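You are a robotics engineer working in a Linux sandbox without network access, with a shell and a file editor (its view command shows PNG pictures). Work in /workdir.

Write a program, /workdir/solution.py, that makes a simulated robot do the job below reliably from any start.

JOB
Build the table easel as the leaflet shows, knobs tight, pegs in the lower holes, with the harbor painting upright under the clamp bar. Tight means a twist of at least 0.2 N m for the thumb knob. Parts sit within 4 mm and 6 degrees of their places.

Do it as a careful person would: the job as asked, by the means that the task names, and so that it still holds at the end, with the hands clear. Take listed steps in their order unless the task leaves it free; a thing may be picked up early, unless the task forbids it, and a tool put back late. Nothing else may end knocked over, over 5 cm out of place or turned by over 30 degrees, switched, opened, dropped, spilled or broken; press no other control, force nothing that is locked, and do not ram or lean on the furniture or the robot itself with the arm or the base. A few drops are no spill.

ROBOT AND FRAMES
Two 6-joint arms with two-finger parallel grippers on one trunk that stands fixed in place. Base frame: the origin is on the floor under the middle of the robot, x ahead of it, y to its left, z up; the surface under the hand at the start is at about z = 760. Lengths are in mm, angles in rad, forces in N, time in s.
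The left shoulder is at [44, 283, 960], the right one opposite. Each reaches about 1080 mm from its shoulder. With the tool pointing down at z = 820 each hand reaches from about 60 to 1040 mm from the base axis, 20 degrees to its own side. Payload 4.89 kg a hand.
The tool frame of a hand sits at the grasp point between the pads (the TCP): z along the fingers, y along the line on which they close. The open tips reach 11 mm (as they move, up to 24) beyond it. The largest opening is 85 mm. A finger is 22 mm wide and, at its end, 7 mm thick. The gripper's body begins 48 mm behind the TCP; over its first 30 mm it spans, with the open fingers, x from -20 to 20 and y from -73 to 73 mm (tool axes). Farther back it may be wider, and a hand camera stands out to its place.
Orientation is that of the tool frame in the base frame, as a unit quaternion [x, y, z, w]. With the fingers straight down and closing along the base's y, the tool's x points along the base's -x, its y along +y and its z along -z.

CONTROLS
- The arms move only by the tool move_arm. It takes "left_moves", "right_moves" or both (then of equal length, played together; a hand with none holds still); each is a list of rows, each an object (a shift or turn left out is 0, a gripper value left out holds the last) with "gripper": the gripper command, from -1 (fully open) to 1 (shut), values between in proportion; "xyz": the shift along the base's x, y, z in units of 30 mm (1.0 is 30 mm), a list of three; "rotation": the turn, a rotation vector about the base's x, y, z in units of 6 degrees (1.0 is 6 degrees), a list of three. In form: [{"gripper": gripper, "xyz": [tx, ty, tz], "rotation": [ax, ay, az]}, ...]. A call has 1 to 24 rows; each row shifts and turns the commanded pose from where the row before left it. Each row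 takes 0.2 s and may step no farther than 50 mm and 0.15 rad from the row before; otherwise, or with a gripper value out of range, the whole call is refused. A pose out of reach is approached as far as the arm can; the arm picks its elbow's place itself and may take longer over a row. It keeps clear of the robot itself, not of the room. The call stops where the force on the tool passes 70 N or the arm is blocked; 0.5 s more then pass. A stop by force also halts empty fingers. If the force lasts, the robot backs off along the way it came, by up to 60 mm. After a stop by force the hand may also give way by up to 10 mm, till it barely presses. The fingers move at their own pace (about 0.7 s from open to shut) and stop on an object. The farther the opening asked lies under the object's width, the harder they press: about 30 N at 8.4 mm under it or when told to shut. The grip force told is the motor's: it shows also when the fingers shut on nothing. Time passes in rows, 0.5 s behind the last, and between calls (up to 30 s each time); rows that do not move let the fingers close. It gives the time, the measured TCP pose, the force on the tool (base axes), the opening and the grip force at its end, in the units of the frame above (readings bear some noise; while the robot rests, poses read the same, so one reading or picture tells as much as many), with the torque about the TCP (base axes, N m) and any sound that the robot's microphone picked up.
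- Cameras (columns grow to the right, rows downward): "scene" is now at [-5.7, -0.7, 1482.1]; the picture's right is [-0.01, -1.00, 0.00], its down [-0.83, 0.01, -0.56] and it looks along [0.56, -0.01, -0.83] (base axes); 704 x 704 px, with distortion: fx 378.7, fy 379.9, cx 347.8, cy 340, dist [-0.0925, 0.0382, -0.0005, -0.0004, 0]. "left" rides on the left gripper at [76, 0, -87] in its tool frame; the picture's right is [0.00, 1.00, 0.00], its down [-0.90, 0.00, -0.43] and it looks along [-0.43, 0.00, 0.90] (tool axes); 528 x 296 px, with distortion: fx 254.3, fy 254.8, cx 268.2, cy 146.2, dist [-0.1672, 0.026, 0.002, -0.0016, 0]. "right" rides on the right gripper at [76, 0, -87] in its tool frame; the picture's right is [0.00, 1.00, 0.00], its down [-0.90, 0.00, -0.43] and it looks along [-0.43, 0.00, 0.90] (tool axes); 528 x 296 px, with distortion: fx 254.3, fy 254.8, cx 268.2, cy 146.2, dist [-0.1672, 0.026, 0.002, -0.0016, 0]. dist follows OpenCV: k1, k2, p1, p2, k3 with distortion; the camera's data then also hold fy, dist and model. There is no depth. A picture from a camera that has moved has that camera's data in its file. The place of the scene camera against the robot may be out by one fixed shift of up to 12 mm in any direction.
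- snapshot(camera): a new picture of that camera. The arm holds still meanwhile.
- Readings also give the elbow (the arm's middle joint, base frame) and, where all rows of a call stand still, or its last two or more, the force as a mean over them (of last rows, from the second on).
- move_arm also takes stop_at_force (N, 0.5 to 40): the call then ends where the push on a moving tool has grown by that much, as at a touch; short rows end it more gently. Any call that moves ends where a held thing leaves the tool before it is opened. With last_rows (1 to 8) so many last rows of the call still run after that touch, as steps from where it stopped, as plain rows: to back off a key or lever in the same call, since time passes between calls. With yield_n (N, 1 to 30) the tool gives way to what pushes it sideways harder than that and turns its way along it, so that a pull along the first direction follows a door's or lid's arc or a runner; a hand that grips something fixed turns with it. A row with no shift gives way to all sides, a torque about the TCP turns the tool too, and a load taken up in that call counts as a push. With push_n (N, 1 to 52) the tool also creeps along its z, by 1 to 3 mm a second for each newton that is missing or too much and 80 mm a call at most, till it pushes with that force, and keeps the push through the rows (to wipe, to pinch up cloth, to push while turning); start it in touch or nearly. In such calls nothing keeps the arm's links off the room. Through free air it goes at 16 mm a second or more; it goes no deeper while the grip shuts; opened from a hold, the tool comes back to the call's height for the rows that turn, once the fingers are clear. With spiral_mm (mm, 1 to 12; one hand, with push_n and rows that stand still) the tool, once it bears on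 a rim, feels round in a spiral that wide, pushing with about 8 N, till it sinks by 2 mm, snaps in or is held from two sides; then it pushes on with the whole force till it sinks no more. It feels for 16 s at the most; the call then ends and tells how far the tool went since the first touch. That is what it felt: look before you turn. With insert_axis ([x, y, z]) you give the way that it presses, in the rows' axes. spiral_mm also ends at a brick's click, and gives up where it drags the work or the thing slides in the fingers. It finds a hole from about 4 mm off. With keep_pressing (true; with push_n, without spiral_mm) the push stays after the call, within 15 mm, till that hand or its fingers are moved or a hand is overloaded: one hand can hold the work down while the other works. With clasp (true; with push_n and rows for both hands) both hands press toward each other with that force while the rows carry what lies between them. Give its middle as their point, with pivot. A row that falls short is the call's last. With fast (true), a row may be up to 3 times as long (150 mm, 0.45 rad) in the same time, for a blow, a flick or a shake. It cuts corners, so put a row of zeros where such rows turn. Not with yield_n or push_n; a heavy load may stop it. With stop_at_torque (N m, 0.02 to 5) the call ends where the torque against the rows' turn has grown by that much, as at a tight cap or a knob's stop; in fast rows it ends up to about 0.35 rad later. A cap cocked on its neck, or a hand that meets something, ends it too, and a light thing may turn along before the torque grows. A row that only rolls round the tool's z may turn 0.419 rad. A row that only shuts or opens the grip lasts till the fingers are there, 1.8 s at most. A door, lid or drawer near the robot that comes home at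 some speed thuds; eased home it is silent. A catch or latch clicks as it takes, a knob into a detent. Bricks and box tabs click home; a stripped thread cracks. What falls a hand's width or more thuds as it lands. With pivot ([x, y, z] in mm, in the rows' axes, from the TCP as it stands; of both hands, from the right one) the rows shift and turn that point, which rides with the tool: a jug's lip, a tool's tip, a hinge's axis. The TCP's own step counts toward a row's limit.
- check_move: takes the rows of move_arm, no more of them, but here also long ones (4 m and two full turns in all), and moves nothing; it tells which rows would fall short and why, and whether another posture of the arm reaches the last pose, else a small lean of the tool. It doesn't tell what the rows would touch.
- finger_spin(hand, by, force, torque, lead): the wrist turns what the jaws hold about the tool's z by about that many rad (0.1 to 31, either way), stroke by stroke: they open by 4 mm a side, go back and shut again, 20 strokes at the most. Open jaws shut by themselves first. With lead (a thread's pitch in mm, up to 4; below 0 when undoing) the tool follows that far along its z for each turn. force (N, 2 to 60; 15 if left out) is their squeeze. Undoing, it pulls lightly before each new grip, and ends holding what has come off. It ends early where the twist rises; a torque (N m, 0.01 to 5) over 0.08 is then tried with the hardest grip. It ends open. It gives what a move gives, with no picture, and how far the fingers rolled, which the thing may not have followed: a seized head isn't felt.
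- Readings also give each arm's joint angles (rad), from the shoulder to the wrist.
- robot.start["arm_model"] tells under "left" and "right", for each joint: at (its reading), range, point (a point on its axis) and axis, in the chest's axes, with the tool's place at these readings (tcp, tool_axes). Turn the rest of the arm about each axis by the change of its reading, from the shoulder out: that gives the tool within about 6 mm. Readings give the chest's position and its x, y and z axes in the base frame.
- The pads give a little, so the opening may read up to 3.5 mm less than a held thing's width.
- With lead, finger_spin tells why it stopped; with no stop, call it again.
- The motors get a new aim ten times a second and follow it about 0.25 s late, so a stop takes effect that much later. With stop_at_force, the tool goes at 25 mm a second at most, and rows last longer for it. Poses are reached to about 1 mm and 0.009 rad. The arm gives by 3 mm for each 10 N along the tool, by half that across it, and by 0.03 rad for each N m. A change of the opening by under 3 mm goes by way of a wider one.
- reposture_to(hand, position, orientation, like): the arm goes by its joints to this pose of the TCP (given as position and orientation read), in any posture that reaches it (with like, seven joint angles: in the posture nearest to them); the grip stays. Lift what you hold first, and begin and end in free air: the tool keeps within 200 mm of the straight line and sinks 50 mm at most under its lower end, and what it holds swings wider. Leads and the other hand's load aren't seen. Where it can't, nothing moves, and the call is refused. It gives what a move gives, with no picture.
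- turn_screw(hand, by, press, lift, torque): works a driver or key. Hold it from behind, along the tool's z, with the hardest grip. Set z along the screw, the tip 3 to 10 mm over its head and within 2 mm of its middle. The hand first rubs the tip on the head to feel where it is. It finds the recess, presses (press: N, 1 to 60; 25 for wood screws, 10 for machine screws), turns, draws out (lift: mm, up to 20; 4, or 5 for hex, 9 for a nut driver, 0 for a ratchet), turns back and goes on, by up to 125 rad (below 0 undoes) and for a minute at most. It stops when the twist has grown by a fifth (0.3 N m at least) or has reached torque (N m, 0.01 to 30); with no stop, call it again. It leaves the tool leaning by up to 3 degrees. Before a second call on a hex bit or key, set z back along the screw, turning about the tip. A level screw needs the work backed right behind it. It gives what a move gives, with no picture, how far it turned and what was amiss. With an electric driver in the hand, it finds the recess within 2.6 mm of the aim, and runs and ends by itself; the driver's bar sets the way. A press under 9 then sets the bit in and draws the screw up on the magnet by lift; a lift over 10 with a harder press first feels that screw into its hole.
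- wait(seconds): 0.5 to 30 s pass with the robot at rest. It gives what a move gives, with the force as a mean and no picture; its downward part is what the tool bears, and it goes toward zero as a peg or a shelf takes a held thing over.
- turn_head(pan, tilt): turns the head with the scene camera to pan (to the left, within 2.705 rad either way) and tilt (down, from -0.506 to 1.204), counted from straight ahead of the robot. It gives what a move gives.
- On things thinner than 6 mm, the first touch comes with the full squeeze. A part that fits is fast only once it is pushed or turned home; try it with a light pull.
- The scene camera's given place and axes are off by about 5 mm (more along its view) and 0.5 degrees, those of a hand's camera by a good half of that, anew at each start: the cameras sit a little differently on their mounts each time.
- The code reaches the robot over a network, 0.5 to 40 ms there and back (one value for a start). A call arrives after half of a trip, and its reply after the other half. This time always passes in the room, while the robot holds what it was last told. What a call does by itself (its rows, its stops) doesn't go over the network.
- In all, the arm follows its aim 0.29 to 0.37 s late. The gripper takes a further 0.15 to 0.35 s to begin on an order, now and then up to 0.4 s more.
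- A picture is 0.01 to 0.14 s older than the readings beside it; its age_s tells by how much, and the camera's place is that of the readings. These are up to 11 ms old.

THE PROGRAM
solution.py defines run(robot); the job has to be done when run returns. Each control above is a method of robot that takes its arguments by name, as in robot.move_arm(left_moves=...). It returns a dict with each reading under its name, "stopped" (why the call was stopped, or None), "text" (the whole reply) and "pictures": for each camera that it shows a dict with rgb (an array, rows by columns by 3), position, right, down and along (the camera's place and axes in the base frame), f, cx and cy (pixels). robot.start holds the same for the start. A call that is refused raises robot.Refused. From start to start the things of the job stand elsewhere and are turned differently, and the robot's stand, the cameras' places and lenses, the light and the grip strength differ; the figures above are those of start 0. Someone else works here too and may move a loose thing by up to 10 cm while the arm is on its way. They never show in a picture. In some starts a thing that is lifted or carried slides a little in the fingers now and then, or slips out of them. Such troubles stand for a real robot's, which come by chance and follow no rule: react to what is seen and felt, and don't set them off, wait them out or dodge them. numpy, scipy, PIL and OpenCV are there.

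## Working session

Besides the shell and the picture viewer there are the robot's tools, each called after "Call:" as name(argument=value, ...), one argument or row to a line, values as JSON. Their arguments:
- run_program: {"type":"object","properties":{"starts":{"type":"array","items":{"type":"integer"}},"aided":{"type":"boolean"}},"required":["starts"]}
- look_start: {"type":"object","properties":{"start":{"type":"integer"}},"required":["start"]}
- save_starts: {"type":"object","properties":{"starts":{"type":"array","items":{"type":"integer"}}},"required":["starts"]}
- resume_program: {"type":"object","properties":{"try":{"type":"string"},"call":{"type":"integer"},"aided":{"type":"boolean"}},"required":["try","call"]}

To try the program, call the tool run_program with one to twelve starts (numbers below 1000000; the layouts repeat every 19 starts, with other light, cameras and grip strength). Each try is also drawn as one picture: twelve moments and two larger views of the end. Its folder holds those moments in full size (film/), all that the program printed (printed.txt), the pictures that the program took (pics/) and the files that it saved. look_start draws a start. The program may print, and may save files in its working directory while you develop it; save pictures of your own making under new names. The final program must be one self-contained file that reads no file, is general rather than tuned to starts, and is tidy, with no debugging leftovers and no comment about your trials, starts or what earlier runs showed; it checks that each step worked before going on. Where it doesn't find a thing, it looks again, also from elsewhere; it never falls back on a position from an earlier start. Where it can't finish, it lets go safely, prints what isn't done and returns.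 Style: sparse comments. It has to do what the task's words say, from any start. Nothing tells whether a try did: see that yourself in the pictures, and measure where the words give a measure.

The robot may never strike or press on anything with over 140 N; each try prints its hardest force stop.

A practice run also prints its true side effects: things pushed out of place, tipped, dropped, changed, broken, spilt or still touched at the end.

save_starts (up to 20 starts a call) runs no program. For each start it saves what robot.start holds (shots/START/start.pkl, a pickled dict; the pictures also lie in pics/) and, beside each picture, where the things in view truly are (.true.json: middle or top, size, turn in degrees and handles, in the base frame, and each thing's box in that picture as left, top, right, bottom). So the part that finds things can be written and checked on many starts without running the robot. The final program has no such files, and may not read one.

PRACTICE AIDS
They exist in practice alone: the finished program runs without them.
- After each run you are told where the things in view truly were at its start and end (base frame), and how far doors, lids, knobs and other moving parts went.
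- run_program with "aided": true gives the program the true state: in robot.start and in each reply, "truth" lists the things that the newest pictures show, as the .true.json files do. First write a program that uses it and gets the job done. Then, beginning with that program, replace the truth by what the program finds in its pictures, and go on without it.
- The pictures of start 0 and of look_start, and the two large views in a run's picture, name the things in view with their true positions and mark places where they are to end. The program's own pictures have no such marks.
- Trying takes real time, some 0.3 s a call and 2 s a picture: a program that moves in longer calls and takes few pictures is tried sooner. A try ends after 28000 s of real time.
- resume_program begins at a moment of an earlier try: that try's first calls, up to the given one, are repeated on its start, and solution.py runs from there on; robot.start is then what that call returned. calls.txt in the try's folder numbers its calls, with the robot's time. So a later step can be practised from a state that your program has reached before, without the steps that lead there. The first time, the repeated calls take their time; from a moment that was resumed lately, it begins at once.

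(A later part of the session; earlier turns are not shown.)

```bash
cd /workdir; cat dev/p1_geom.py dev/p2_kin.py dev/p3_view.py
```

```text
"""Builds the table easel: finds the parts with the hand cameras and joins them in the leaflet's order."""
import collections
import copy
import functools
import itertools

import cv2
import numpy as np
from scipy.optimize import least_squares
from scipy.spatial.transform import Rotation

X, Y, Z = np.eye(3)
DOWN = np.diag([-1.0, 1.0, -1.0])
CAMERA_AT = np.array([76.0, 0.0, -87.0])
CAMERA_PITCH = 25.53
TABLE = 760.0


class Trouble(Exception):
    """A step could not be finished."""


# ---------------------------------------------------------------- geometry

def vec(*values):
    return np.array(values, float)


def unit(v):
    return np.asarray(v, float) / np.linalg.norm(v)


def turn(axis, degrees):
    return Rotation.from_rotvec(unit(axis) * np.radians(degrees)).as_matrix()


def rotvec(rotation):
    return Rotation.from_matrix(rotation).as_rotvec()


def angle_of(rotation):
    return np.degrees(np.linalg.norm(rotvec(rotation)))


def angle_between(a, b):
    return np.degrees(np.arccos(np.clip(unit(a) @ unit(b), -1, 1)))


def wrap(degrees):
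    return (degrees + 180.0) % 360.0 - 180.0


def pose(position=(0, 0, 0), rotation=None):
    T = np.eye(4)
    T[:3, 3] = position
    if rotation is not None:
        T[:3, :3] = rotation
    return T


def rigid(T):
    return pose(T[:3, 3], Rotation.from_matrix(T[:3, :3]).as_matrix())


def inv(T):
    return pose(-T[:3, :3].T @ T[:3, 3], T[:3, :3].T)


def apply(T, points):
    return np.asarray(points, float) @ T[:3, :3].T + T[:3, 3]


def shifted(T, shift):
    return pose(T[:3, 3] + shift, T[:3, :3])


def small(step):
    return pose(step[:3], Rotation.from_rotvec(step[3:6]).as_matrix())


def axes(y, z):
    z = unit(z)
    y = unit(y - z * (y @ z))
    return np.column_stack([np.cross(y, z), y, z])


def heading(v):
    return np.degrees(np.arctan2(v[1], v[0]))


def gap(A, B):
    return np.linalg.norm(A[:3, 3] - B[:3, 3]), angle_of(A[:3, :3].T @ B[:3, :3])


_c, _s = np.cos(np.radians(CAMERA_PITCH)), np.sin(np.radians(CAMERA_PITCH))
MOUNT = pose(CAMERA_AT, np.column_stack([Y, [-_c, 0, -_s], [-_s, 0, _c]]))


class Boxes:
    """A set of oriented boxes, used both as solids and as things that block the view."""

    def __init__(self, centres=(), rotations=(), halves=()):
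        self.centres = np.reshape(centres, (-1, 3)).astype(float)
        self.rotations = np.reshape(rotations, (-1, 3, 3)).astype(float)
        self.halves = np.reshape(halves, (-1, 3)).astype(float)

    def __len__(self):
        return len(self.centres)

    def __add__(self, other):
        return Boxes(np.vstack([self.centres, other.centres]), np.vstack([self.rotations, other.rotations]),
                     np.vstack([self.halves, other.halves]))

    def at(self, T):
        return Boxes(apply(T, self.centres), T[:3, :3] @ self.rotations, self.halves)

    def grown(self, by):
        return Boxes(self.centres, self.rotations, self.halves + by)

    def corners(self):
        signs = np.array(list(itertools.product((-1, 1), repeat=3)))
        return (self.centres[:, None] + (signs * self.halves[:, None]) @ self.rotations.swapaxes(1, 2)).reshape(-1, 3)

    def local(self, points):
        return (points[None] - self.centres[:, None]) @ self.rotations

    def contains(self, points):
        return (np.abs(self.local(points)) < self.halves[:, None]).all(2).any(0)

    def hides(self, eye, points):
        if not len(self) or not len(points):
            return np.zeros(len(points), bool)
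        start = self.local(eye[None])
        ray = self.local(points) - start
        ray[np.abs(ray) < 1e-9] = 1e-9
        a, b = (-self.halves[:, None] - start) / ray, (self.halves[:, None] - start) / ray
        enter, leave = np.minimum(a, b).max(2), np.maximum(a, b).min(2)
        return ((enter < leave) & (enter < 1) & (leave > 0)).any(0)

    def distance(self, other, far=40.0):
        """The widest gap along any separating axis for the closest pair; negative when they overlap."""
        if not len(self) or not len(other):
            return far
        outside = np.maximum(np.abs(other.local(self.centres)) - other.halves[:, None], 0)
        j, i = np.nonzero(np.linalg.norm(outside, axis=2) - np.linalg.norm(self.halves, axis=1) < far)
        if not len(i):
            return far
        A, B = self.rotations[i].swapaxes(1, 2), other.rotations[j].swapaxes(1, 2)
        lines = np.concatenate([A, B, np.cross(A[:, :, None], B[:, None]).reshape(-1, 9, 3)], 1)
        lengths = np.linalg.norm(lines, axis=2)
        spans = np.abs(lines @ (other.centres[j] - self.centres[i])[:, :, None])
        spans -= np.abs(lines @ self.rotations[i]) @ self.halves[i][:, :, None]
        spans -= np.abs(lines @ other.rotations[j]) @ other.halves[j][:, :, None]
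        gaps = np.where(lengths > 0.01, spans[:, :, 0] / np.maximum(lengths, 0.01), -np.inf)
        return min(far, gaps.max(1).min())


def box(x, y, z, frame=None):
    spans = np.array([x, y, z], float)
    result = Boxes(spans.mean(1), np.eye(3), np.abs(spans[:, 1] - spans[:, 0]) / 2)
    return result if frame is None else result.at(frame)


def beam(start, end, across, half_across, half_other):
    start, end = np.asarray(start, float), np.asarray(end, float)
    return Boxes((start + end) / 2, axes(across, end - start),
                 [half_other, half_across, np.linalg.norm(end - start) / 2])


def tube(start, end, radius):
    across = np.eye(3)[np.abs(np.subtract(end, start)).argmin()]
    return beam(start, end, across, radius, 0.66 * radius) + beam(start, end, across, 0.66 * radius, radius)


# ---------------------------------------------------------------- kinematics

def spin(axis, angle):
    K = np.array([[0, -axis[2], axis[1]], [axis[2], 0, -axis[0]], [-axis[1], axis[0], 0]])
    return np.eye(3) + np.sin(angle) * K + (1 - np.cos(angle)) * K @ K


def cross(a, b):
    return vec(a[1] * b[2] - a[2] * b[1], a[2] * b[0] - a[0] * b[2], a[0] * b[1] - a[1] * b[0])


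def signed_angle(a, b, axis):
    return np.arctan2(cross(a, b) @ axis, a @ b - (a @ axis) * (b @ axis))


class Chain:
    """One arm: a vertical joint, three parallel joints and two more in the wrist."""

    MOVING = [0, 1, 3, 4, 5, 6]

    def __init__(self, model, chest):
        self.at = np.array(model["at"])[self.MOVING]
        self.limits = np.array(model["range"])[self.MOVING]
        self.points = np.array(model["point"])[self.MOVING] + chest
        self.axes = np.array([unit(a) for a in np.array(model["axis"])[self.MOVING]])
        tool_axes = Rotation.from_matrix(np.array(model["tool_axes"]).T).as_matrix()
        self.tool = pose(np.array(model["tcp"]) + chest, tool_axes)
        p, w = self.points, self.axes
        self.wrist = p[5] + w[5] * ((p[4] - p[5]) @ w[5])

    def links(self, q):
        frames, T = [], np.eye(4)
        for w, p, angle in zip(self.axes, self.points, q - self.at):
            R = spin(w, angle)
            T = T @ pose(p - R @ p, R)
            frames.append(T)
        return frames

    def forward(self, q):
        return self.links(q)[-1] @ self.tool

    def solve(self, tool):
        """Joint angles in the arm's starting posture, or None."""
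        p, w = self.points, self.axes
        n = w[1]
        G = tool @ inv(self.tool)
        wrist = apply(G, self.wrist) - p[0]
        offset, radius = n @ (self.wrist - p[0]), np.hypot(wrist[0], wrist[1])
        if radius < abs(offset) + 60:
            return None
        side = np.sign(cross(self.wrist - p[0], n)[2])
        facing = np.arctan2(wrist[1], wrist[0]) + side * np.arccos(offset / radius)
        d1 = (facing - np.arctan2(n[1], n[0])) * np.sign(w[0, 2])
        R1 = spin(w[0], d1)
        wrist, R = R1.T @ wrist + p[0], R1.T @ G[:3, :3]
        roll_axis = R @ w[5]
        bend_axis = cross(n, roll_axis) * np.sign(cross(n, w[5]) @ w[4])
        if np.linalg.norm(bend_axis) < 1e-3:
            return None
        pitch = signed_angle(w[4], bend_axis, n)
        R234 = spin(n, pitch)
        upper, fore, span = (v - n * (v @ n) for v in (
            p[2] - p[1], p[4] - p[2], wrist - R234 @ (self.wrist - p[4]) - p[1]))
        cosine = (span @ span - upper @ upper - fore @ fore) / (2 * np.linalg.norm(upper) * np.linalg.norm(fore))
        if abs(cosine) > 1:
            return None
        bent = signed_angle(upper, fore, n)
        d3 = np.sign(bent) * np.arccos(cosine) - bent
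        d2 = signed_angle(upper + spin(n, d3) @ fore, span, n)
        d5 = signed_angle(w[5], R234.T @ roll_axis, w[4])
        d6 = signed_angle(w[4], spin(w[4], d5).T @ R234.T @ R @ w[4], w[5])
        q = self.at + vec(d1, d2, d3 * np.sign(w[2] @ n), (pitch - d2 - d3) * np.sign(w[3] @ n), d5, d6)
        middle = self.limits.mean(1)
        return middle + (q - middle + np.pi) % (2 * np.pi) - np.pi

    def margin(self, q):
        """How far, in rad, the posture is from a joint's end, a straight elbow or a straight wrist."""
        if q is None:
            return -1.0
        ends = np.minimum(q - self.limits[:, 0], self.limits[:, 1] - q)
        return min(ends.min(), q[2] - 0.15, abs(np.sin(q[4])) - 0.15)

    def solids(self):
        """The links' boxes at the starting posture, each with the index of the joint that carries it."""
        p, w = self.points, self.axes
        inward = unit(p[4] - p[3])
        elbow = p[2] + inward * ((p[1] - p[2]) @ inward)
        onward, down = unit(self.wrist - p[4]), self.tool[:3, 2]
        return [(1, tube(p[1], elbow, 60) + tube(elbow + 65 * inward, p[2] - 50 * inward, 62)),
                (2, tube(p[2], p[3], 46) + tube(p[3] - 62 * inward, p[3] + 75 * inward, 44)),
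                (3, tube(p[4] - 62 * onward, p[4] + 55 * onward, 44) + tube(p[4] - 60 * inward, p[4], 42)),
                (4, tube(self.wrist - 62 * down, self.wrist + 60 * down, 43) + tube(p[4], self.wrist, 42))]


def tip_reach(width):
    return np.sqrt(57.15 ** 2 - (width / 2 - 5) ** 2) - 32.6


@functools.lru_cache(maxsize=None)
def pads(width):
    half, tip = width / 2, tip_reach(width)
    pad = box((-11, 11), (half, half + 7.5), (tip - 37, tip))
    pad += box((-11, 11), (half + 7, half + 12.5), (tip - 40, tip - 6))
    return pad + pad.at(pose(rotation=turn(Z, 180)))


@functools.lru_cache(maxsize=None)
def linkage(width):
    half, tip = width / 2, tip_reach(width)
    knee = vec(0, np.interp(width, [0, 42, 85], [58, 62, 62]), np.interp(width, [0, 42, 85], [-63, -76, -88]))
    side = box((-19, 19), (half, half + 15), (tip - 52, tip - 37))
    side += box((-14, 14), (half + 10, half + 30), (tip - 57, tip - 43))
    side += beam((0, half + 24, tip - 50), knee, X, 14, 7) + beam((0, half + 7.5, tip - 44), (0, 13, -76), X, 20, 6)
    side += beam(knee, (0, 30, -80), X, 8, 8)
    return side + side.at(pose(rotation=turn(Z, 180))) + box((-20, 20), (-40, 40), (-100, -48))


HOUSING = (tube((0, 0, -100), (0, 0, -185), 38) + box((-56, -28), (-16, 16), (-120, -80))
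           + box((-15, 15), (-13, 13), (-26, 0), MOUNT) + beam((38, 0, -122), (76, 0, -104), Y, 8, 6))


@functools.lru_cache(maxsize=None)
def hand_solid(width):
    return pads(width) + linkage(width) + HOUSING


# ---------------------------------------------------------------- pictures

class Camera:
    """What has been learnt about one camera: its mounting error and the colour of the tablecloth in it."""

    def __init__(self):
        self.correction = np.eye(4)
        self.cloth = vec(0.0, -0.17)


class View:
    """A picture, with the robot's solids and the known things that stood in it when it was taken."""

    def __init__(self, picture, camera, blockers, things):
        self.camera, self.blockers, self.things = camera, blockers, things
        self.rgb = np.asarray(picture["rgb"], np.float32)
        rotation = np.column_stack([picture["right"], picture["down"], picture["along"]])
        self.given = pose(picture["position"], Rotation.from_matrix(rotation).as_matrix())
        self.K = np.array([[picture["f"], 0, picture["cx"]], [0, picture.get("fy", picture["f"]), picture["cy"]], Z])
        self.dist = np.asarray(picture.get("dist", np.zeros(5)), float)
        self.size = np.array(self.rgb.shape[1::-1])
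        self.maps = {}

    @property
    def T(self):
        return self.given @ self.camera.correction

    @property
    def eye(self):
        return self.T[:3, 3]

    def project(self, points):
        q = apply(inv(self.T), points)
        depth = np.maximum(q[..., 2], 1e-3)
        x, y = q[..., 0] / depth, q[..., 1] / depth
        r2 = np.minimum(x * x + y * y, 3.0)
        k1, k2, p1, p2, k3 = self.dist
        radial = 1 + r2 * (k1 + r2 * (k2 + r2 * k3))
        u = x * radial + 2 * p1 * x * y + p2 * (r2 + 2 * x * x)
        v = y * radial + 2 * p2 * x * y + p1 * (r2 + 2 * y * y)
        uv = np.stack([u * self.K[0, 0] + self.K[0, 2], v * self.K[1, 1] + self.K[1, 2]], -1)
        return np.where(q[..., 2:] > 10, uv, -1000.0)

    def rays(self, uv):
        flat = cv2.undistortPointsIter(np.asarray(uv, float).reshape(-1, 1, 2), self.K, self.dist, None, None,
                                       (cv2.TERM_CRITERIA_COUNT, 30, 0))
        return np.column_stack([flat.reshape(-1, 2), np.ones(len(flat))])

    def on_level(self, rays, height, T=None):
        T = self.T if T is None else T
        rays = rays @ T[:3, :3].T
        return T[:3, 3] + rays * ((height - T[2, 3]) / rays[:, 2:])

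    def inside(self, uv, border=3):
        return ((uv > border) & (uv < self.size - 1 - border)).all(-1)

    def sample(self, image, uv):
        return cv2.remap(image, np.asarray(uv, np.float32), None, cv2.INTER_LINEAR)

    def unblocked(self):
        """1 where the robot does not hide the table."""
        if "unblocked" not in self.maps:
            uv = np.stack(np.meshgrid(np.arange(2, self.size[0], 4), np.arange(2, self.size[1], 4)), -1)
            far = apply(self.T, self.rays(uv) * 2000)
            hidden = np.concatenate([self.blockers.hides(self.eye, chunk) for chunk in np.array_split(far, 16)])
            free = cv2.resize((~hidden).reshape(uv.shape[:2]).astype(np.float32), tuple(self.size), interpolation=0)
            self.maps["unblocked"] = cv2.erode(free, np.ones((7, 7)), borderValue=0)
        return self.maps["unblocked"]

    def without(self, part):
        view = copy.copy(self)
        view.things = {thing: solid for thing, solid in self.things.items() if thing is not part}
        return view

    def others(self, part, colour=None):
        return sum((solid for thing, solid in self.things.items()
                    if thing is not part and colour in (None, thing.shape.colour)), Boxes())

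    def uncovered(self, part, colour=None):
        """1 where neither the robot nor a known thing other than this part is seen."""
        mask, things = self.unblocked().copy(), self.others(part, colour).grown(1.8)
        lattice = np.array(list(itertools.product(np.linspace(-1, 1, 4), repeat=3)))
        for centre, rotation, halves in zip(things.centres, things.rotations, things.halves):
            uv = self.project(centre + (lattice * halves) @ rotation.T)
            uv = uv[self.inside(uv, -150)]
            if len(uv) > 2:
                cv2.fillConvexPoly(mask, cv2.convexHull(uv.round().astype(np.int32)), 0)
        return mask

    def tones(self):
        """Redness and blueness as log ratios to green, and log brightness against the light things nearby."""
        if "tones" not in self.maps:
            logs = np.log(cv2.GaussianBlur(self.rgb, (0, 0), 0.7) + 4)
            red, green, blue = logs.transpose(2, 0, 1)
            light = cv2.dilate(cv2.medianBlur(self.rgb[..., 1].astype(np.uint8), 9), np.ones((41, 41)))
            level = np.log(cv2.blur(np.minimum(light, np.percentile(light, 70)).astype(np.float32), (41, 41)) + 4)
            self.maps["tones"] = red - green, blue - green, green - level
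        return self.maps["tones"]

    def likeness(self, colour):
        key = (colour, *self.camera.cloth)
        if key not in self.maps:
            red, blue, light = self.tones()
            self.maps[key] = COLOURS[colour](red - self.camera.cloth[0], blue - self.camera.cloth[1],
                                             light).astype(np.float32)
        return self.maps[key]


def ramp(value, low, high):
    return np.clip((value - low) / (high - low), 0, 1)


COLOURS = {
    "wood": lambda r, b, v: (ramp(r + 0.37 * b, 0.03, 0.07) * ramp(r + 0.37 * b, 0.22, 0.17) * ramp(b, -0.03, -0.10)
                             * ramp(b - 0.25 * v, -0.48, -0.36) * ramp(v, -2.0, -1.6)),
    "walnut": lambda r, b, v: (ramp(r + 0.37 * b, 0.11, 0.15) * ramp(r + 0.37 * b, 0.40, 0.30) * ramp(r, 0.03, 0.10)
                               * ramp(v - 0.8 * b, -0.05, -0.3)),
    "card": lambda r, b, v: ramp(np.hypot(r, 0.6 * (b - 0.03)), 0.16, 0.1) * ramp(v, -1.1, -0.7),
    "black": lambda r, b, v: ramp(r, 0.14, 0.06) * ramp(r, -0.2, -0.13) * ramp(b, -0.06, 0.03) * ramp(v, -0.45, -0.75),
    "dark": lambda r, b, v: ramp(r, 0.34, 0.26) * ramp(r, -0.2, -0.13) * ramp(v - 2 * np.minimum(b - 0.05, 0), -0.45, -0.75),
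    "grey": lambda r, b, v: ramp(np.hypot(r + 0.06, b - 0.13), 0.1, 0.05) * ramp(v, -1.1, -0.8),
    "white": lambda r, b, v: ramp(np.hypot(r, b - 0.06), 0.16, 0.1) * ramp(v, -0.5, -0.25),
    "paint": lambda r, b, v: np.maximum(ramp(r, -0.1, -0.18) * ramp(v, -0.9, -0.6), ramp(b, 0.17, 0.24)),
    "print": lambda r, b, v: ramp(r, 0.35, 0.5),
    "any": lambda r, b, v: np.ones_like(r),
}


def level_grid(x, y, z, step):
    xs, ys = np.meshgrid(np.arange(*x, step), np.arange(*y, step), indexing="ij")
    return np.stack([xs, ys, np.full_like(xs, z, float)], -1)


def learn_cloth(views):
    """Takes the white between the tablecloth's red letters as the camera's colour reference."""
    samples = []
    for view in views:
        red, blue, light = view.tones()
        letters = view.likeness("print") * view.unblocked()
        between = (cv2.blur(letters, (25, 25)) > 0.08) & (cv2.dilate(letters, np.ones((5, 5))) < 0.05) & (light > -0.08)
        samples.append(np.column_stack([red[between], blue[between]]))
    samples = np.vstack(samples)
    if len(samples) > 300:
        views[0].camera.cloth = vec(np.percentile(samples[:, 0], 35), np.percentile(samples[:, 1], 60))


def cloth_marks(view):
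    cloth = (cv2.blur(view.likeness("white"), (21, 21)) > 0.3) & (cv2.blur(view.likeness("print"), (61, 61)) > 0.01)
    corners = cv2.goodFeaturesToTrack(view.rgb[..., 1], 70, 0.05, 13, mask=cloth.astype(np.uint8), blockSize=9)
    marks = view.on_level(view.rays(corners), TABLE) if corners is not None else np.zeros((0, 3))
    return marks[np.linalg.norm(marks - view.eye, axis=1) < 430]


def peak(scores):
    """Where a table of correlations has a clear top, counted from its middle; else None."""
    a, b = np.unravel_index(scores.argmax(), scores.shape)
    if scores[a, b] < 0.85 or not (0 < a < len(scores) - 1 and 0 < b < len(scores) - 1):
        return None
    q = scores[a - 1:a + 2, b - 1:b + 2].astype(float)
    mixed = (q[2, 2] + q[0, 0] - q[0, 2] - q[2, 0]) / 4
    curvature = np.array([[q[2, 1] + q[0, 1] - 2 * q[1, 1], mixed], [mixed, q[1, 2] + q[1, 0] - 2 * q[1, 1]]])
    if np.linalg.eigvalsh(curvature)[1] > -0.012:
        return None
    return vec(a, b) - len(scores) // 2 - np.linalg.solve(curvature, vec(q[2, 1] - q[0, 1], q[1, 2] - q[1, 0]) / 2)


def shared_marks(first, second, marks, search):
    """The rays along which two views see the same bits of print."""
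    patch = level_grid((-11 - search, 12 + search), (-11 - search, 12 + search), 0, 1.0)
    here, there = [], []
    for mark in marks[second.inside(second.project(marks), 12) & (np.linalg.norm(marks - second.eye, axis=1) < 430)]:
        spots = first.project(mark + patch[search:-search, search:-search]), second.project(mark + patch)
        if min(view.sample(view.unblocked(), uv).min() for view, uv in zip((first, second), spots)) < 1:
            continue
        a, b = (cv2.GaussianBlur(view.sample(view.rgb[..., 1], uv), (0, 0), 0.8)
                for view, uv in zip((first, second), spots))
        offset = peak(cv2.matchTemplate(b, a, cv2.TM_CCOEFF_NORMED))
        if offset is not None:
            here.append(mark)
            there.append(mark + vec(*offset, 0))
    if len(here) >= 3:
        return first, first.rays(first.project(here)), second, second.rays(second.project(there))
    return None


def calibrate(views):
    """Finds the camera's mounting error that makes all views agree on the tablecloth; tells whether they do."""
    doubt, found = np.r_[2.5, 2.5, 5.0, np.radians([0.3] * 3), 1.0], np.zeros(7)
    for search, tolerance in ((10, 1.0), (4, 0.3)):
        marks = {view: cloth_marks(view) for view in views}
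        pairs = [shared_marks(a, b, marks[a], search) for a, b in itertools.permutations(views, 2)]
        pairs = [pair for pair in pairs if pair]
        if len(pairs) < 4:
            return False

        def misses(error):
            D, height = small(error), TABLE + error[6]
            return np.concatenate([(a.on_level(u, height, a.given @ D) - b.on_level(v, height, b.given @ D))[:, :2]
                                   * min(1.0, np.sqrt(12 / len(u))) for a, u, b, v in pairs]).ravel()

        def costs(error):
            miss = misses(error) / tolerance
            return np.r_[0.5 * np.sign(miss) * np.sqrt(np.log1p(miss ** 2)), error / doubt]

        found = least_squares(costs, found, x_scale=doubt).x
        views[0].camera.correction = small(found)
    return np.median(np.abs(misses(found))) < 0.5
```

```bash
cd /workdir; cat dev/p4_shape.py dev/p5_fit.py
```

```text
# ---------------------------------------------------------------- shapes of the parts

CORNER, ROUND, RIM, LINE, BORDER = range(5)
POST_X, POST_LENGTH, PEG_HOLE, STUD_X = 45.0, 240.0, 66.0, 105.0
BASE_HEIGHT, STUD_HEIGHT, FLANGE, SOCKET_DEPTH = 20.0, 19.0, 12.0, 36.0
LEDGE_AT, PAINTING_AT, CLAMP_AT, TOP_DEPTH = 73.5, 89.0, 191.0, 14.0
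SCOOP_BITE, SCOOP_OPENING = 6.0, 16.0
MOUTH = pose((0, 6.6, 52.0), turn(X, -12))
Grasp = collections.namedtuple("Grasp", "T width cost scoop opening", defaults=[0.0, None, 14.0])


class Shape:
    """A part as boxes, with points along the edges that show in a picture and points on its faces."""

    def __init__(self, colour, spacing=5.0, filling=None, proof=0.42, slop=0.6):
        self.colour, self.spacing, self.filling, self.proof, self.slop = colour, spacing, filling or colour, proof, slop
        self.solid, self.opaque = Boxes(), Boxes()
        self.records, self.grasps = [], []

    def edge(self, a, b, first, second, kind=CORNER, widths=(99, 99), colour=None, frame=np.eye(4), spacing=None):
        a, b = np.asarray(a, float), np.asarray(b, float)
        length = np.linalg.norm(b - a)
        count = max(1, round(length / (spacing or self.spacing)))
        R = frame[:3, :3]
        for s in (np.arange(count) + 0.5) / count:
            self.records.append([*apply(frame, a + (b - a) * s), *R @ unit(b - a), *R @ first, *R @ second, *widths,
                                 length / count, kind, list(COLOURS).index(colour or self.colour)])

    def block(self, x, y, z, frame=np.eye(4), along=(0, 1, 2), colour=None):
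        spans, E = np.array([x, y, z], float), np.eye(3)
        self.solid += box(x, y, z, frame)
        self.opaque += box(x, y, z, frame).grown(-0.3)
        for k in range(3):
            i, j = (k + 1) % 3, (k + 2) % 3
            for si, sj in itertools.product((0, 1), repeat=2):
                corner = spans[i, si] * E[i] + spans[j, sj] * E[j]
                if k in along:
                    self.edge(corner + spans[k, 0] * E[k], corner + spans[k, 1] * E[k], (2 * si - 1) * E[i],
                              (2 * sj - 1) * E[j], widths=np.ptp(spans, axis=1)[[j, i]], colour=colour, frame=frame,
                              spacing=min(self.spacing, np.ptp(spans[k]) / 4))

    def rod(self, frame, radius, span, caps=(0, 1), colour=None):
        """A cylinder along the frame's z."""
        self.solid += box((-radius, radius), (-radius, radius), span, frame)
        for a, b in ((0.9, 0.4), (0.68, 0.68), (0.4, 0.9)):
            self.opaque += box((-a * radius, a * radius), (-b * radius, b * radius), span, frame).grown(-0.3)
        spokes = [turn(Z, angle) @ X for angle in range(0, 390, 15)]
        for before, spoke, after in zip(spokes, spokes[1:], spokes[2:]):
            self.edge(spoke * radius + (span[0] + 1) * Z, spoke * radius + (span[1] - 1) * Z, unit(before + spoke),
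                      unit(spoke + after), ROUND, colour=colour, frame=frame, spacing=2.5)
            for end in caps:
                self.edge(spoke * radius + span[end] * Z, after * radius + span[end] * Z, (2 * end - 1) * Z,
                          unit(spoke + after), widths=(2 * radius, np.ptp(span)), colour=colour, frame=frame)

    def opening(self, frame, outline, kind=RIM):
        """A hole's outline, counter-clockwise in the frame's x and y, on a face whose normal is the frame's z."""
        points = [vec(x, y, 0) for x, y in outline]
        for a, b in zip(points, points[1:] + points[:1]):
            self.edge(a, b, Z, cross(Z, unit(b - a)), kind, frame=frame, spacing=3.0 if kind == RIM else 6.0)

    def holds(self, centres, across, towards, width, depths, tilts=(0,), cost=0.0):
        """Adds grasps: depth is how far the pads pass the centre; tilts, the best first, are about the closing line."""
        for centre, toward, depth, tilt, side in itertools.product(centres, towards, depths, tilts, (1, -1)):
            z = turn(across, tilt) @ toward
            bite = (depth - 11 * abs(np.sin(np.radians(tilt)))) / np.cos(np.radians(tilt))
            T = pose(centre + z * (bite - tip_reach(width)), axes(side * across, z))
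            lever = np.linalg.norm(centre - np.mean(centres, 0))
            self.grasps.append(Grasp(T, width, cost + lever / 40 + abs(tilt - tilts[0]) / 30 + (max(depths) - depth) / 3))

    def finish(self, attitudes, axis=Z, fold=1):
        """attitudes are the ways it may lie, the usual one first; it looks the same fold times about the axis."""
        self.symmetries = [pose(rotation=turn(axis, 360 * k / fold)) for k in range(fold)]
        self.grasps.sort(key=lambda grasp: grasp.cost)
        data = np.array(self.records)
        step = 0.4 * (data[:, 6:9] - data[:, 9:12])
        merged = self.opaque.grown(0.3).contains(data[:, :3] + step) | self.opaque.grown(0.3).contains(data[:, :3] - step)
        data = data[~merged | (data[:, 15] != CORNER)]
        self.points, self.tangents, self.first, self.second = np.split(data[:, :12], 4, axis=1)
        self.widths, self.lengths, self.kinds, self.colours = data[:, 12:14], *data[:, 14:].T
        corners = self.solid.corners()
        self.low, self.high = corners.min(0), corners.max(0)
        self.middle = (self.low + self.high) / 2
        self.attitudes = attitudes
        return self


def rectangle(width, depth):
    return [(-width / 2, -depth / 2), (width / 2, -depth / 2), (width / 2, depth / 2), (-width / 2, depth / 2)]


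def circle(radius, count=12):
    return [(radius * np.cos(a), radius * np.sin(a)) for a in np.arange(count) * 2 * np.pi / count]


def facing(position, normal):
    return pose(position, axes(np.roll(np.abs(normal), 2), normal))


def rolled(rolls, headings=(0, 180), first=np.eye(3)):
    return [turn(Z, yaw) @ turn(X, roll) @ first for roll in rolls for yaw in headings]


def mortises(shape, frame, size):
    for side in (-1, 1):
        shape.opening(frame @ pose((side * POST_X, 0, 0)), rectangle(*size))


def along_x(places, y, z):
    return [vec(x, y, z) for x in places]


def make_base():
    shape = Shape("wood", 7)
    shape.block((-130, 130), (-85, 85), (-BASE_HEIGHT, 0))
    for side in (-1, 1):
        shape.rod(pose((side * STUD_X, 0, 0)), 2.9, (0, STUD_HEIGHT), caps=(1,), colour="any")
    arc = [(90 + 11.3 * np.cos(a), 11.3 * np.sin(a)) for a in np.linspace(-np.pi / 2, np.pi / 2, 7)]
    shape.opening(pose((0, -58, 0)), arc + [(-x, -y) for x, y in arc], LINE)
    shape.holds([apply(MOUTH, -12 * Z)], MOUTH[:3, 1], [-MOUTH[:3, 2]], 30, [18])
    return shape.finish(rolled([0]))


def make_rail():
    shape = Shape("wood")
    shape.block((-124, 124), (-20, 20), (0, FLANGE))
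    shape.block((-66, 66), (-15, 15), (-43, 0), MOUTH)
    mortises(shape, MOUTH, (23.0, 15.0))
    for side in (-1, 1):
        shape.opening(pose((side * STUD_X, 0, FLANGE)), circle(3.4))
    shape.holds(apply(MOUTH, along_x((0, -20, 20), 0, -12)), MOUTH[:3, 1], [-MOUTH[:3, 2]], 30, [14], (0, -20, 20))
    shape.holds(along_x((-85, 85), 0, 6), Z, [Y, -Y], 12, [6], cost=2)
    return shape.finish(rolled([0, 20, -20, 90, -90]))


def make_post():
    shape = Shape("wood")
    shape.block((-11, 11), (-7, 7), (2.5, POST_LENGTH - 2.5), along=(2,))
    shape.block((-9.3, 9.3), (-5.3, 5.3), (0, POST_LENGTH), along=(0, 1))
    for height, side in itertools.product((PEG_HOLE, PEG_HOLE + 22), (-1, 1)):
        shape.opening(facing((0, 7 * side, height), Y * side), circle(4.15))
    places, tilts = [vec(0, 0, z) for z in range(60, 230, 20)], (-30, -15, 0, -45, 30)
    shape.holds(places, X, [Y], 22, [10, 5], tilts)
    shape.holds(places, Y, [-X], 14, [9], tilts, cost=1)
    shape.holds(places[1:-1], X, [Y], 22, [2, -1.5], (-15, 0), cost=2.5)
    return shape.finish(rolled(range(0, 180, 30), first=axes(-Z, X)), Z, 2)


def make_ledge():
    shape = Shape("wood")
    shape.block((-95, 95), (-29.5, 15.5), (0, 15.5))
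    shape.block((-95, 95), (-29.5, -21), (14.5, 23))
    mortises(shape, pose((0, 0, 15.5)), (23.5, 15.2))
    mortises(shape, pose(rotation=turn(X, 180)), (23.5, 15.2))
    shape.holds(along_x((0, -40, 40, -78, 78), -7, 8), Y, [-Z, Z], 45, [11, 6], (0, -20, 20, -30, 30, -40, 40))
    shape.holds(along_x((0, -75, 75), -15, 11.5), Z, [Y], 23, [4], (0, -25, 25), cost=3)
    shape.holds(along_x((0, -75, 75), 3, 7.75), Z, [-Y], 15.5, [3], (0, -25, 25), cost=3)
    return shape.finish(rolled(range(0, 360, 30)))


def make_clamp():
    shape = Shape("walnut")
    shape.block((-72, 72), (-25.5, 15.3), (0, 14))
    shape.block((-72, 72), (-25.5, -18.5), (-6, 1))
    mortises(shape, pose((0, 0, 14)), (23.5, 15.2))
    mortises(shape, pose(rotation=turn(X, 180)), (23.5, 15.2))
    shape.holds(along_x((0, -12, 12, -55, 55), -5.1, 7), Y, [-Z, Z], 40.8, [9, 5, 2], (0, -15, 15, -35, 35))
    shape.holds(along_x((0, -55, 55), -15, 4), Z, [Y, -Y], 20, [7], (0, -25, 25), cost=3)
    shape.holds(along_x((0, -62, 62), 3, 7), Z, [-Y], 14, [3], (0, -25, 25), cost=3)
    return shape.finish(rolled(range(0, 360, 30)))


def make_top():
    shape = Shape("wood")
    shape.block((-68, 68), (-14, 14), (0, 22))
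    mortises(shape, pose(rotation=turn(X, 180)), (23.0, 15.0))
    shape.holds(along_x((0, -20, 20, -45, 45), 0, 11), Y, [-Z, Z], 28, [8, 3], (0, -20, 20, -35, 35, -50, 50))
    shape.holds(along_x((0, -15, 15, -50, 50), 0, 11), Z, [Y], 22, [9], (0, -25, 25), cost=2)
    return shape.finish(rolled(range(0, 360, 30), [0]), Z, 2)


def make_peg():
    shape, frame = Shape("walnut", proof=0.35), facing((0, 0, 0), Y)
    shape.rod(frame, 7.5, (-18, 0))
    shape.rod(frame, 3.85, (0, 24), caps=(1,))
    shape.holds([vec(0, -13, 0)], X, [-Z], 15, [5.8, 4.5, 3.2], (22, 15, 30, 38, 45))
    shape.holds([vec(0, 18, 0)], X, [-Z, -Y], 7.7, [5], cost=3)
    return shape.finish(rolled([0], first=turn(Z, 90)) + rolled([90], [0]), Y, 24)


def make_knob():
    shape = Shape("dark", filling="black", slop=1.0)
    shape.rod(np.eye(4), 13.1, (10, 21))
    shape.rod(np.eye(4), 7.1, (0, 6.5), caps=(0,))
    shape.opaque += box((-7, 7), (-7, 7), (7, 10))
    shape.opening(pose(rotation=turn(X, 180)), circle(2.9))
    shape.holds([vec(0, 0, 15)], Y, [-Z], 26, [6, 3])
    shape.holds([vec(0, 0, 15)], Y, [turn(Y, tilt) @ -Z for tilt in (30, 60, 90, 120)], 26, [5, 2], cost=4)
    shape.holds([vec(0, 0, 3)], Y, [Z], 14.6, [2.5], cost=3)
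    shape.holds([vec(0, 0, -5.5)], Y, [X], 14.6, [7, 3.5], cost=3)
    attitudes = rolled([0, 180], [0]) + rolled([88, 60], range(0, 360, 45)) + rolled([25, 155], range(0, 360, 90))
    return shape.finish(attitudes, Z, 24)


def make_painting():
    shape = Shape("card", filling="paint")
    shape.block((-76, 76), (-51, 51), (0, 4))
    shape.opening(pose((0, 0, 4)), rectangle(142, 92), BORDER)
    shape.holds(along_x((0, -8, 8), 44, 2), Z, [-Y], 4, [8])
    for side in (1, -1):
        shape.holds([vec(68 * side, 32, 2)], Z, [-side * X], 4, [8], (35 * side, 50 * side, 20 * side), cost=1)
    edges = [(X, 76), (-X, 76), (Y, 51), (-Y, 51)]
    for (out, far), along, pitch, side in itertools.product(edges, (0, -25, 25), (34, 39), (1, -1)):
        edge = pose(far * out + along * np.cross(Z, out), axes(Z, -out))
        tool = pose((0, 0, SCOOP_BITE - tip_reach(4)), turn(Z, 90 - 90 * side))
        scoop = edge @ pose(rotation=turn(X, pitch)) @ shifted(tool, SCOOP_OPENING / 2 * Y)
        shape.grasps.append(Grasp(edge @ shifted(tool, 2 * Y), 4, 1 + abs(along) / 25 + (pitch - 34) / 5, scoop,
                                  SCOOP_OPENING - 4))
    return shape.finish(rolled([0], [0]))


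def make_board():
    shape = Shape("grey", 8, proof=0.3)
    shape.block((-140, 140), (-117.5, 117.5), (0, 8))
    return shape.finish(rolled([0], [0]))


def make_leaflet():
    shape = Shape("card", 10)
    shape.block((-210, 210), (0, 1), (0, 297), pose((0, 0, 6), turn(X, -27)), colour="white")
    shape.solid += box((-210, 210), (135, 195), (0, 265))
    return shape.finish([np.eye(3)])


def rests(places):
    return sum((box((x - 5, x + 5), (y - half, y + half), (8, 16)) for x, y, half in places), Boxes())


BASE, RAIL, POST, LEDGE, CLAMP, TOP = make_base(), make_rail(), make_post(), make_ledge(), make_clamp(), make_top()
PEG, KNOB, PAINTING, BOARD, LEAFLET = make_peg(), make_knob(), make_painting(), make_board(), make_leaflet()
KNOB_BOARD_RESTS = rests([(x, y, 14) for x in (-111, 16) for y in (-35, -98)] + [(97, 80, 4), (97, 20, 4)])
POST_BOARD_RESTS = rests([(x, y, 14) for x in (-82, 82) for y in (-93, -39)] + [(-70, 22, 20), (70, 22, 20)])


# ---------------------------------------------------------------- fitting a shape to pictures

CHANNELS = np.array([[0.3, 0.5, 0.2], [2.0, -2.0, 0.0], [0.0, -1.6, 1.6]], np.float32).T


def edge_evidence(part, T, view, reach):
    """Looks across each visible edge point for steps in colour; offsets are in pixels, outward."""
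    shape, eye = part.shape, apply(inv(T), view.eye)
    sight = eye - shape.points
    distance = np.linalg.norm(sight, axis=1)
    sight /= distance[:, None]
    pixel = distance / view.K[0, 0]
    turned = np.column_stack([(sight * shape.first).sum(1), (sight * shape.second).sum(1)])
    outline = (turned[:, 0] > 0) != (turned[:, 1] > 0)
    crease = (turned * shape.widths > 4 * pixel[:, None]).all(1)
    across = np.cross(shape.tangents, sight)
    seen = np.select([shape.kinds == CORNER, shape.kinds == ROUND], [outline | crease, outline], turned[:, 0] > 0.3)
    i = np.flatnonzero(seen & (np.linalg.norm(across, axis=1) > 0.4))
    i = i[view.inside(view.project(apply(T, shape.points[i])), 5)]
    i = i[~shape.opaque.hides(eye, shape.points[i] + 0.3 * (shape.first[i] + shape.second[i]))]
    i = i[~(view.blockers + view.others(part)).hides(view.eye, apply(T, shape.points[i] + 2.5 * sight[i]))]
    if len(i) < 3:
        return None
    points, pixel, kinds = shape.points[i], pixel[i], shape.kinds[i]
    across = across[i] / np.linalg.norm(across[i], axis=1)[:, None]
    outward = shape.second[i] + shape.first[i] * (kinds < RIM)[:, None]
    across *= np.sign((across * outward).sum(1))[:, None]
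    along = shape.tangents[i] * np.minimum(shape.lengths[i] / 3, 2 * pixel)[:, None]
    uv, uv_out, uv_on = view.project(apply(T, np.stack([points, points + across * pixel[:, None], points + along])))
    offsets = np.arange(-reach - 2.5, reach + 2.6, 0.5)
    line = uv[:, None] + (uv_out - uv)[:, None] * offsets[:, None]
    profile = sum(view.sample(view.rgb, line + k * (uv_on - uv)[:, None]) for k in (-1, 0, 1)) @ CHANNELS / 3
    like = np.zeros(line.shape[:2], np.float32)
    for colour in np.unique(shape.colours[i]):
        these = shape.colours[i] == colour
        like[these] = view.sample(view.likeness(list(COLOURS)[int(colour)]), line[these])
    change = profile[:, 4:] - profile[:, :-4]
    slope = np.linalg.norm(change, axis=2) / (profile[:, :, 0].mean(1, keepdims=True) + 10)
    before, here, after = slope[:, 2:-4], slope[:, 3:-3], slope[:, 4:-2]
    at = offsets[5:-5] + 0.25 * (before - after) / np.minimum(before + after - 2 * here, -1e-6)
    strength = ((here >= before) & (here > after)) * here ** 2 / (here ** 2 + 0.12 ** 2)
    within, beyond = 0.1 + 0.9 * like[:, :-10], like[:, 10:]
    role = np.where(kinds == CORNER, np.where(outline[i], ROUND, CORNER), kinds)[:, None]
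    strength *= np.select([role == ROUND, role == RIM, role == CORNER, role == BORDER],
                          [within * (1 - 0.3 * beyond), within * np.where(change[:, 3:-3, 0] < 0, 1, 0.5),
                           0.8 * within * beyond, within * (1 - 0.8 * beyond)], 0.8)
    behind = view.others(part, shape.colour).hides(view.eye, apply(T, points + 2 * across - 150 * sight[i]))
    telling = np.where(role[:, 0] == ROUND, 1 - 0.75 * behind, role[:, 0] != CORNER)
    return points, across, pixel, np.clip(at, -reach - 1, reach + 1), strength, role[:, 0], shape.lengths[i] / pixel, telling


class Fit:
    """A part's pose as found in pictures, with how well they bear it out."""

    def __init__(self, part, start, views, spread, reaches=(8, 4, 2.5), about=None):
        """spread is the doubt in start, in mm along and degrees about the axes of a frame on the part."""
        self.T, self.proof = start, part.shape.proof
        self.support = self.weakest = self.merit = self.length = 0.0
        prior = np.diag(1 / np.r_[spread[:3], np.radians(spread[3:])] ** 2)
        about = pose(part.shape.middle) if about is None else about
        for reach in reaches:
            found = [e for e in (edge_evidence(part, self.T, view, reach) for view in views) if e]
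            if not found:
                return
            points, across, pixel, at, strength, role, lengths, telling = map(np.concatenate, zip(*found))
            pull = across @ about[:3, :3]
            levers = np.hstack([pull, np.cross(apply(inv(about), points), pull)]) / pixel[:, None]
            moved = inv(start @ about) @ self.T @ about
            moved, step = np.r_[moved[:3, 3], rotvec(moved[:3, :3])], np.zeros(6)
            trust = np.minimum(lengths / 4, 1) * np.choose(role.astype(int), [0.4, 1, 1.5, 0.7, 1.2])
            for blur in np.geomspace(reach / 1.8, max(0.7, reach / 5), 7):
                near = strength * np.exp(-0.5 * ((at - (levers @ step)[:, None]) / blur) ** 2)
                total = near.sum(1) + 1e-9
                weights = trust * total / (total + 0.2) / max(1.0, blur) ** 2
                step = np.linalg.solve(levers.T @ (levers * weights[:, None]) + prior,
                                       levers.T @ (weights * (near * at).sum(1) / total) - prior @ moved)
            self.T = self.T @ about @ small(step) @ inv(about)
        slop = np.maximum(1.0, part.shape.slop / pixel)[:, None]
        match = (strength * np.exp(-0.5 * ((at - (levers @ step)[:, None]) / slop) ** 2)).max(1)
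        lengths = lengths * telling
        self.length = lengths.sum()
        self.support = match @ lengths / max(self.length, 1e-6)
        self.merit = (match - 0.3) @ (lengths * np.where(role >= RIM, 2, 1))
        shares = across ** 4 * lengths[:, None]
        self.weakest = ((match @ shares + 10 * self.support) / (shares.sum(0) + 10)).min()

    @property
    def good(self):
        return self.length > 30 and self.support > self.proof and self.weakest > 0.7 * self.proof

    @property
    def refuted(self):
        return self.length > 60 and min(self.support, 1.7 * self.weakest) < 0.7 * self.proof


def colour_map(part, views, grid):
    """How far the views agree that the points of the grid have the part's colour, leaving out what is known."""
    total = weights = np.zeros(grid.shape[:2])
    for view in views:
        uv = view.project(grid)
        weight = view.sample(view.uncovered(part), uv) * 250 ** 2 / ((grid - view.eye) ** 2).sum(-1)
        total, weights = total + weight * view.sample(view.likeness(part.shape.filling), uv), weights + weight
    return (total / (weights + 0.05)).astype(np.float32) ** 2


def blobs(evidence, grid, length, width, count):
    """The best places and headings for a rectangle of this size that is filled inside and empty around."""
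    step = grid[1, 0, 0] - grid[0, 0, 0]
    half = int(length / 2 / step) + 8
    i, j = np.mgrid[-half:half + 1, -half:half + 1] * step
    best, yaws = np.full(evidence.shape, -1.0), np.zeros(evidence.shape)
    for yaw in np.arange(0, 180, 4 if length > 60 else 20):
        c, s = np.cos(np.radians(yaw)), np.sin(np.radians(yaw))
        u, v = np.abs(c * i + s * j) - length / 2, np.abs(c * j - s * i) - width / 2
        zones = (u < -1) & (v < -1), (u < 0) & (v > 2) & (v < 9), (v < 0) & (u > 1) & (u < 10)
        kernel = sum(share * zone / zone.sum() for share, zone in zip((1, -0.5, -0.5), zones))
        score = cv2.filter2D(evidence, -1, kernel.astype(np.float32), borderType=cv2.BORDER_CONSTANT)
        yaws[score > best] = yaw
        best = np.maximum(best, score)
    found = []
    for _ in range(count):
        at = np.unravel_index(best.argmax(), best.shape)
        if best[at] < max([0.15] + [0.6 * score for score, _, _ in found]):
            break
        found.append((best[at], grid[at], yaws[at]))
        best[np.linalg.norm(grid - grid[at], axis=-1) < max(20, width)] = -1
    return found


def nearest_views(views, point, count):
    seeing = [v for v in views if v.inside(v.project(point), -40)]
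    return sorted(seeing, key=lambda v: np.linalg.norm(v.eye - point) + 200 * (not v.inside(v.project(point))))[:count]


def lying(shape, middle, rotation):
    return pose(middle - rotation @ shape.middle, rotation)


def right_way_up(T, views):
    """The painting's pose, turned so that its sea, the bluest band of the picture, is at the bottom."""
    band, blueness = level_grid((-60, 60), (16, 32), 4, 3.0), 0.0
    turned = T @ pose(rotation=turn(Z, 180))
    for view in nearest_views(views, T[:3, 3], 4):
        red, blue, _ = view.tones()
        spots = [view.project(apply(frame, band)) for frame in (T, turned)]
        seen = view.sample(view.unblocked(), spots[0]) * view.sample(view.unblocked(), spots[1])
        blueness += (seen * (view.sample(blue - red, spots[0]) - view.sample(blue - red, spots[1]))).sum()
    return turned if blueness > 0 else T


def densest(part, near, views):
    """The point near here on which the views agree as the heart of a small thing of the part's colour."""
    cloud = near + np.array(list(itertools.product(np.arange(-27, 28, 2.0), repeat=3)))
    colour, score = part.shape.colour, 0.0
    for view in views:
        blurred = cv2.GaussianBlur(view.likeness(colour) * view.uncovered(part, colour), (0, 0),
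                                   7 * view.K[0, 0] / np.linalg.norm(view.eye - near))
        score = score + view.sample(blurred, view.project(cloud).reshape(28, -1, 2)).ravel()
    return cloud[score.argmax()]


def identify(part, middles, yaw, views):
    """The best fit among all the ways in which the part may lie at about this place."""
    shape, views = part.shape, nearest_views(views, middles[0], 6)

    def attempt(T, reaches):
        fit = Fit(part, T, views, (10, 10, 10, 12, 12, 12), reaches)
        points = apply(fit.T, shape.points)
        if views and np.mean((points[:, 2] < TABLE - 4) | views[0].others(part).grown(-4).contains(points)) > 0.04:
            fit.support, fit.merit = 0.0, fit.merit - 0.3 * fit.length
        return fit

    rough = max((attempt(lying(shape, middle, turn(Z, yaw) @ shape.attitudes[0]), (10, 5, 3)) for middle in middles),
                key=lambda fit: fit.merit)
    middles, yaw = [apply(rough.T, shape.middle)], heading(rough.T[:3, :3] @ shape.attitudes[0].T @ X)
    if shape is KNOB and views:
        middles.append(densest(part, middles[0], views))
    fits = sorted((attempt(lying(shape, middle, turn(Z, yaw) @ attitude), (6, 3))
                   for middle in middles for attitude in shape.attitudes), key=lambda fit: -fit.merit)
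    return max((attempt(fit.T, (4, 2.5)) for fit in fits[:4]), key=lambda fit: fit.merit)


def search(part, views, x, y, lifts=(2, 14)):
    """The part's best fit in this stretch of the table, apart from the things that are known; else None."""
    shape = part.shape
    length, width, height = np.abs(shape.attitudes[0]) @ (shape.high - shape.low)
    grid = level_grid(x, y, TABLE + np.mean(lifts) + min(height, 24) / 2, 2.0)
    best, best_worth = None, 0.0
    for score, place, yaw in blobs(colour_map(part, views, grid), grid, length, width, 3):
        fit = identify(part, [vec(*place[:2], TABLE + lift + height / 2) for lift in lifts], yaw, views)
        if fit.good and fit.merit * score > best_worth:
            best, best_worth = fit, fit.merit * score
    if best and shape is PAINTING:
        best.T = right_way_up(best.T, views)
    return best


def find_leaflet(view):
    """The standing sheet, by its outline in the scene picture."""
    slope = turn(X, -27)
    across, up = np.linspace(-195, 195, 16), np.linspace(15, 282, 10)
    outline = [(u, v, 0, out) for u in across for v, out in ((0, -1), (297, 1))]
    outline += [(u, v, out, 0) for v in up for u, out in ((-210, -1), (210, 1))]
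    inner, outer = (np.array([slope @ vec(u + k * du, 0, v + k * dv) for u, v, du, dv in outline]) for k in (-6, 6))
    places = level_grid((600, 1150), (-350, 350), TABLE + 6, 6.0).reshape(-1, 1, 3)
    light, best = np.log(cv2.GaussianBlur(view.rgb[..., 1], (0, 0), 1.0) + 4), (0.0, None)
    for yaw in range(-102, -77, 4):
        a, b = (view.project(places + points @ turn(Z, yaw).T) for points in (inner, outer))
        step = np.clip(view.sample(light, a) - view.sample(light, b), -0.3, 0.3)
        scores = (np.maximum(step, -0.5 * step) * view.sample(view.likeness("white"), a)).mean(1)
        if scores.max() > best[0]:
            best = scores.max(), pose(places[scores.argmax(), 0] - 6 * Z, turn(Z, yaw))
    return best[1] if best[0] > 0.08 else None
```

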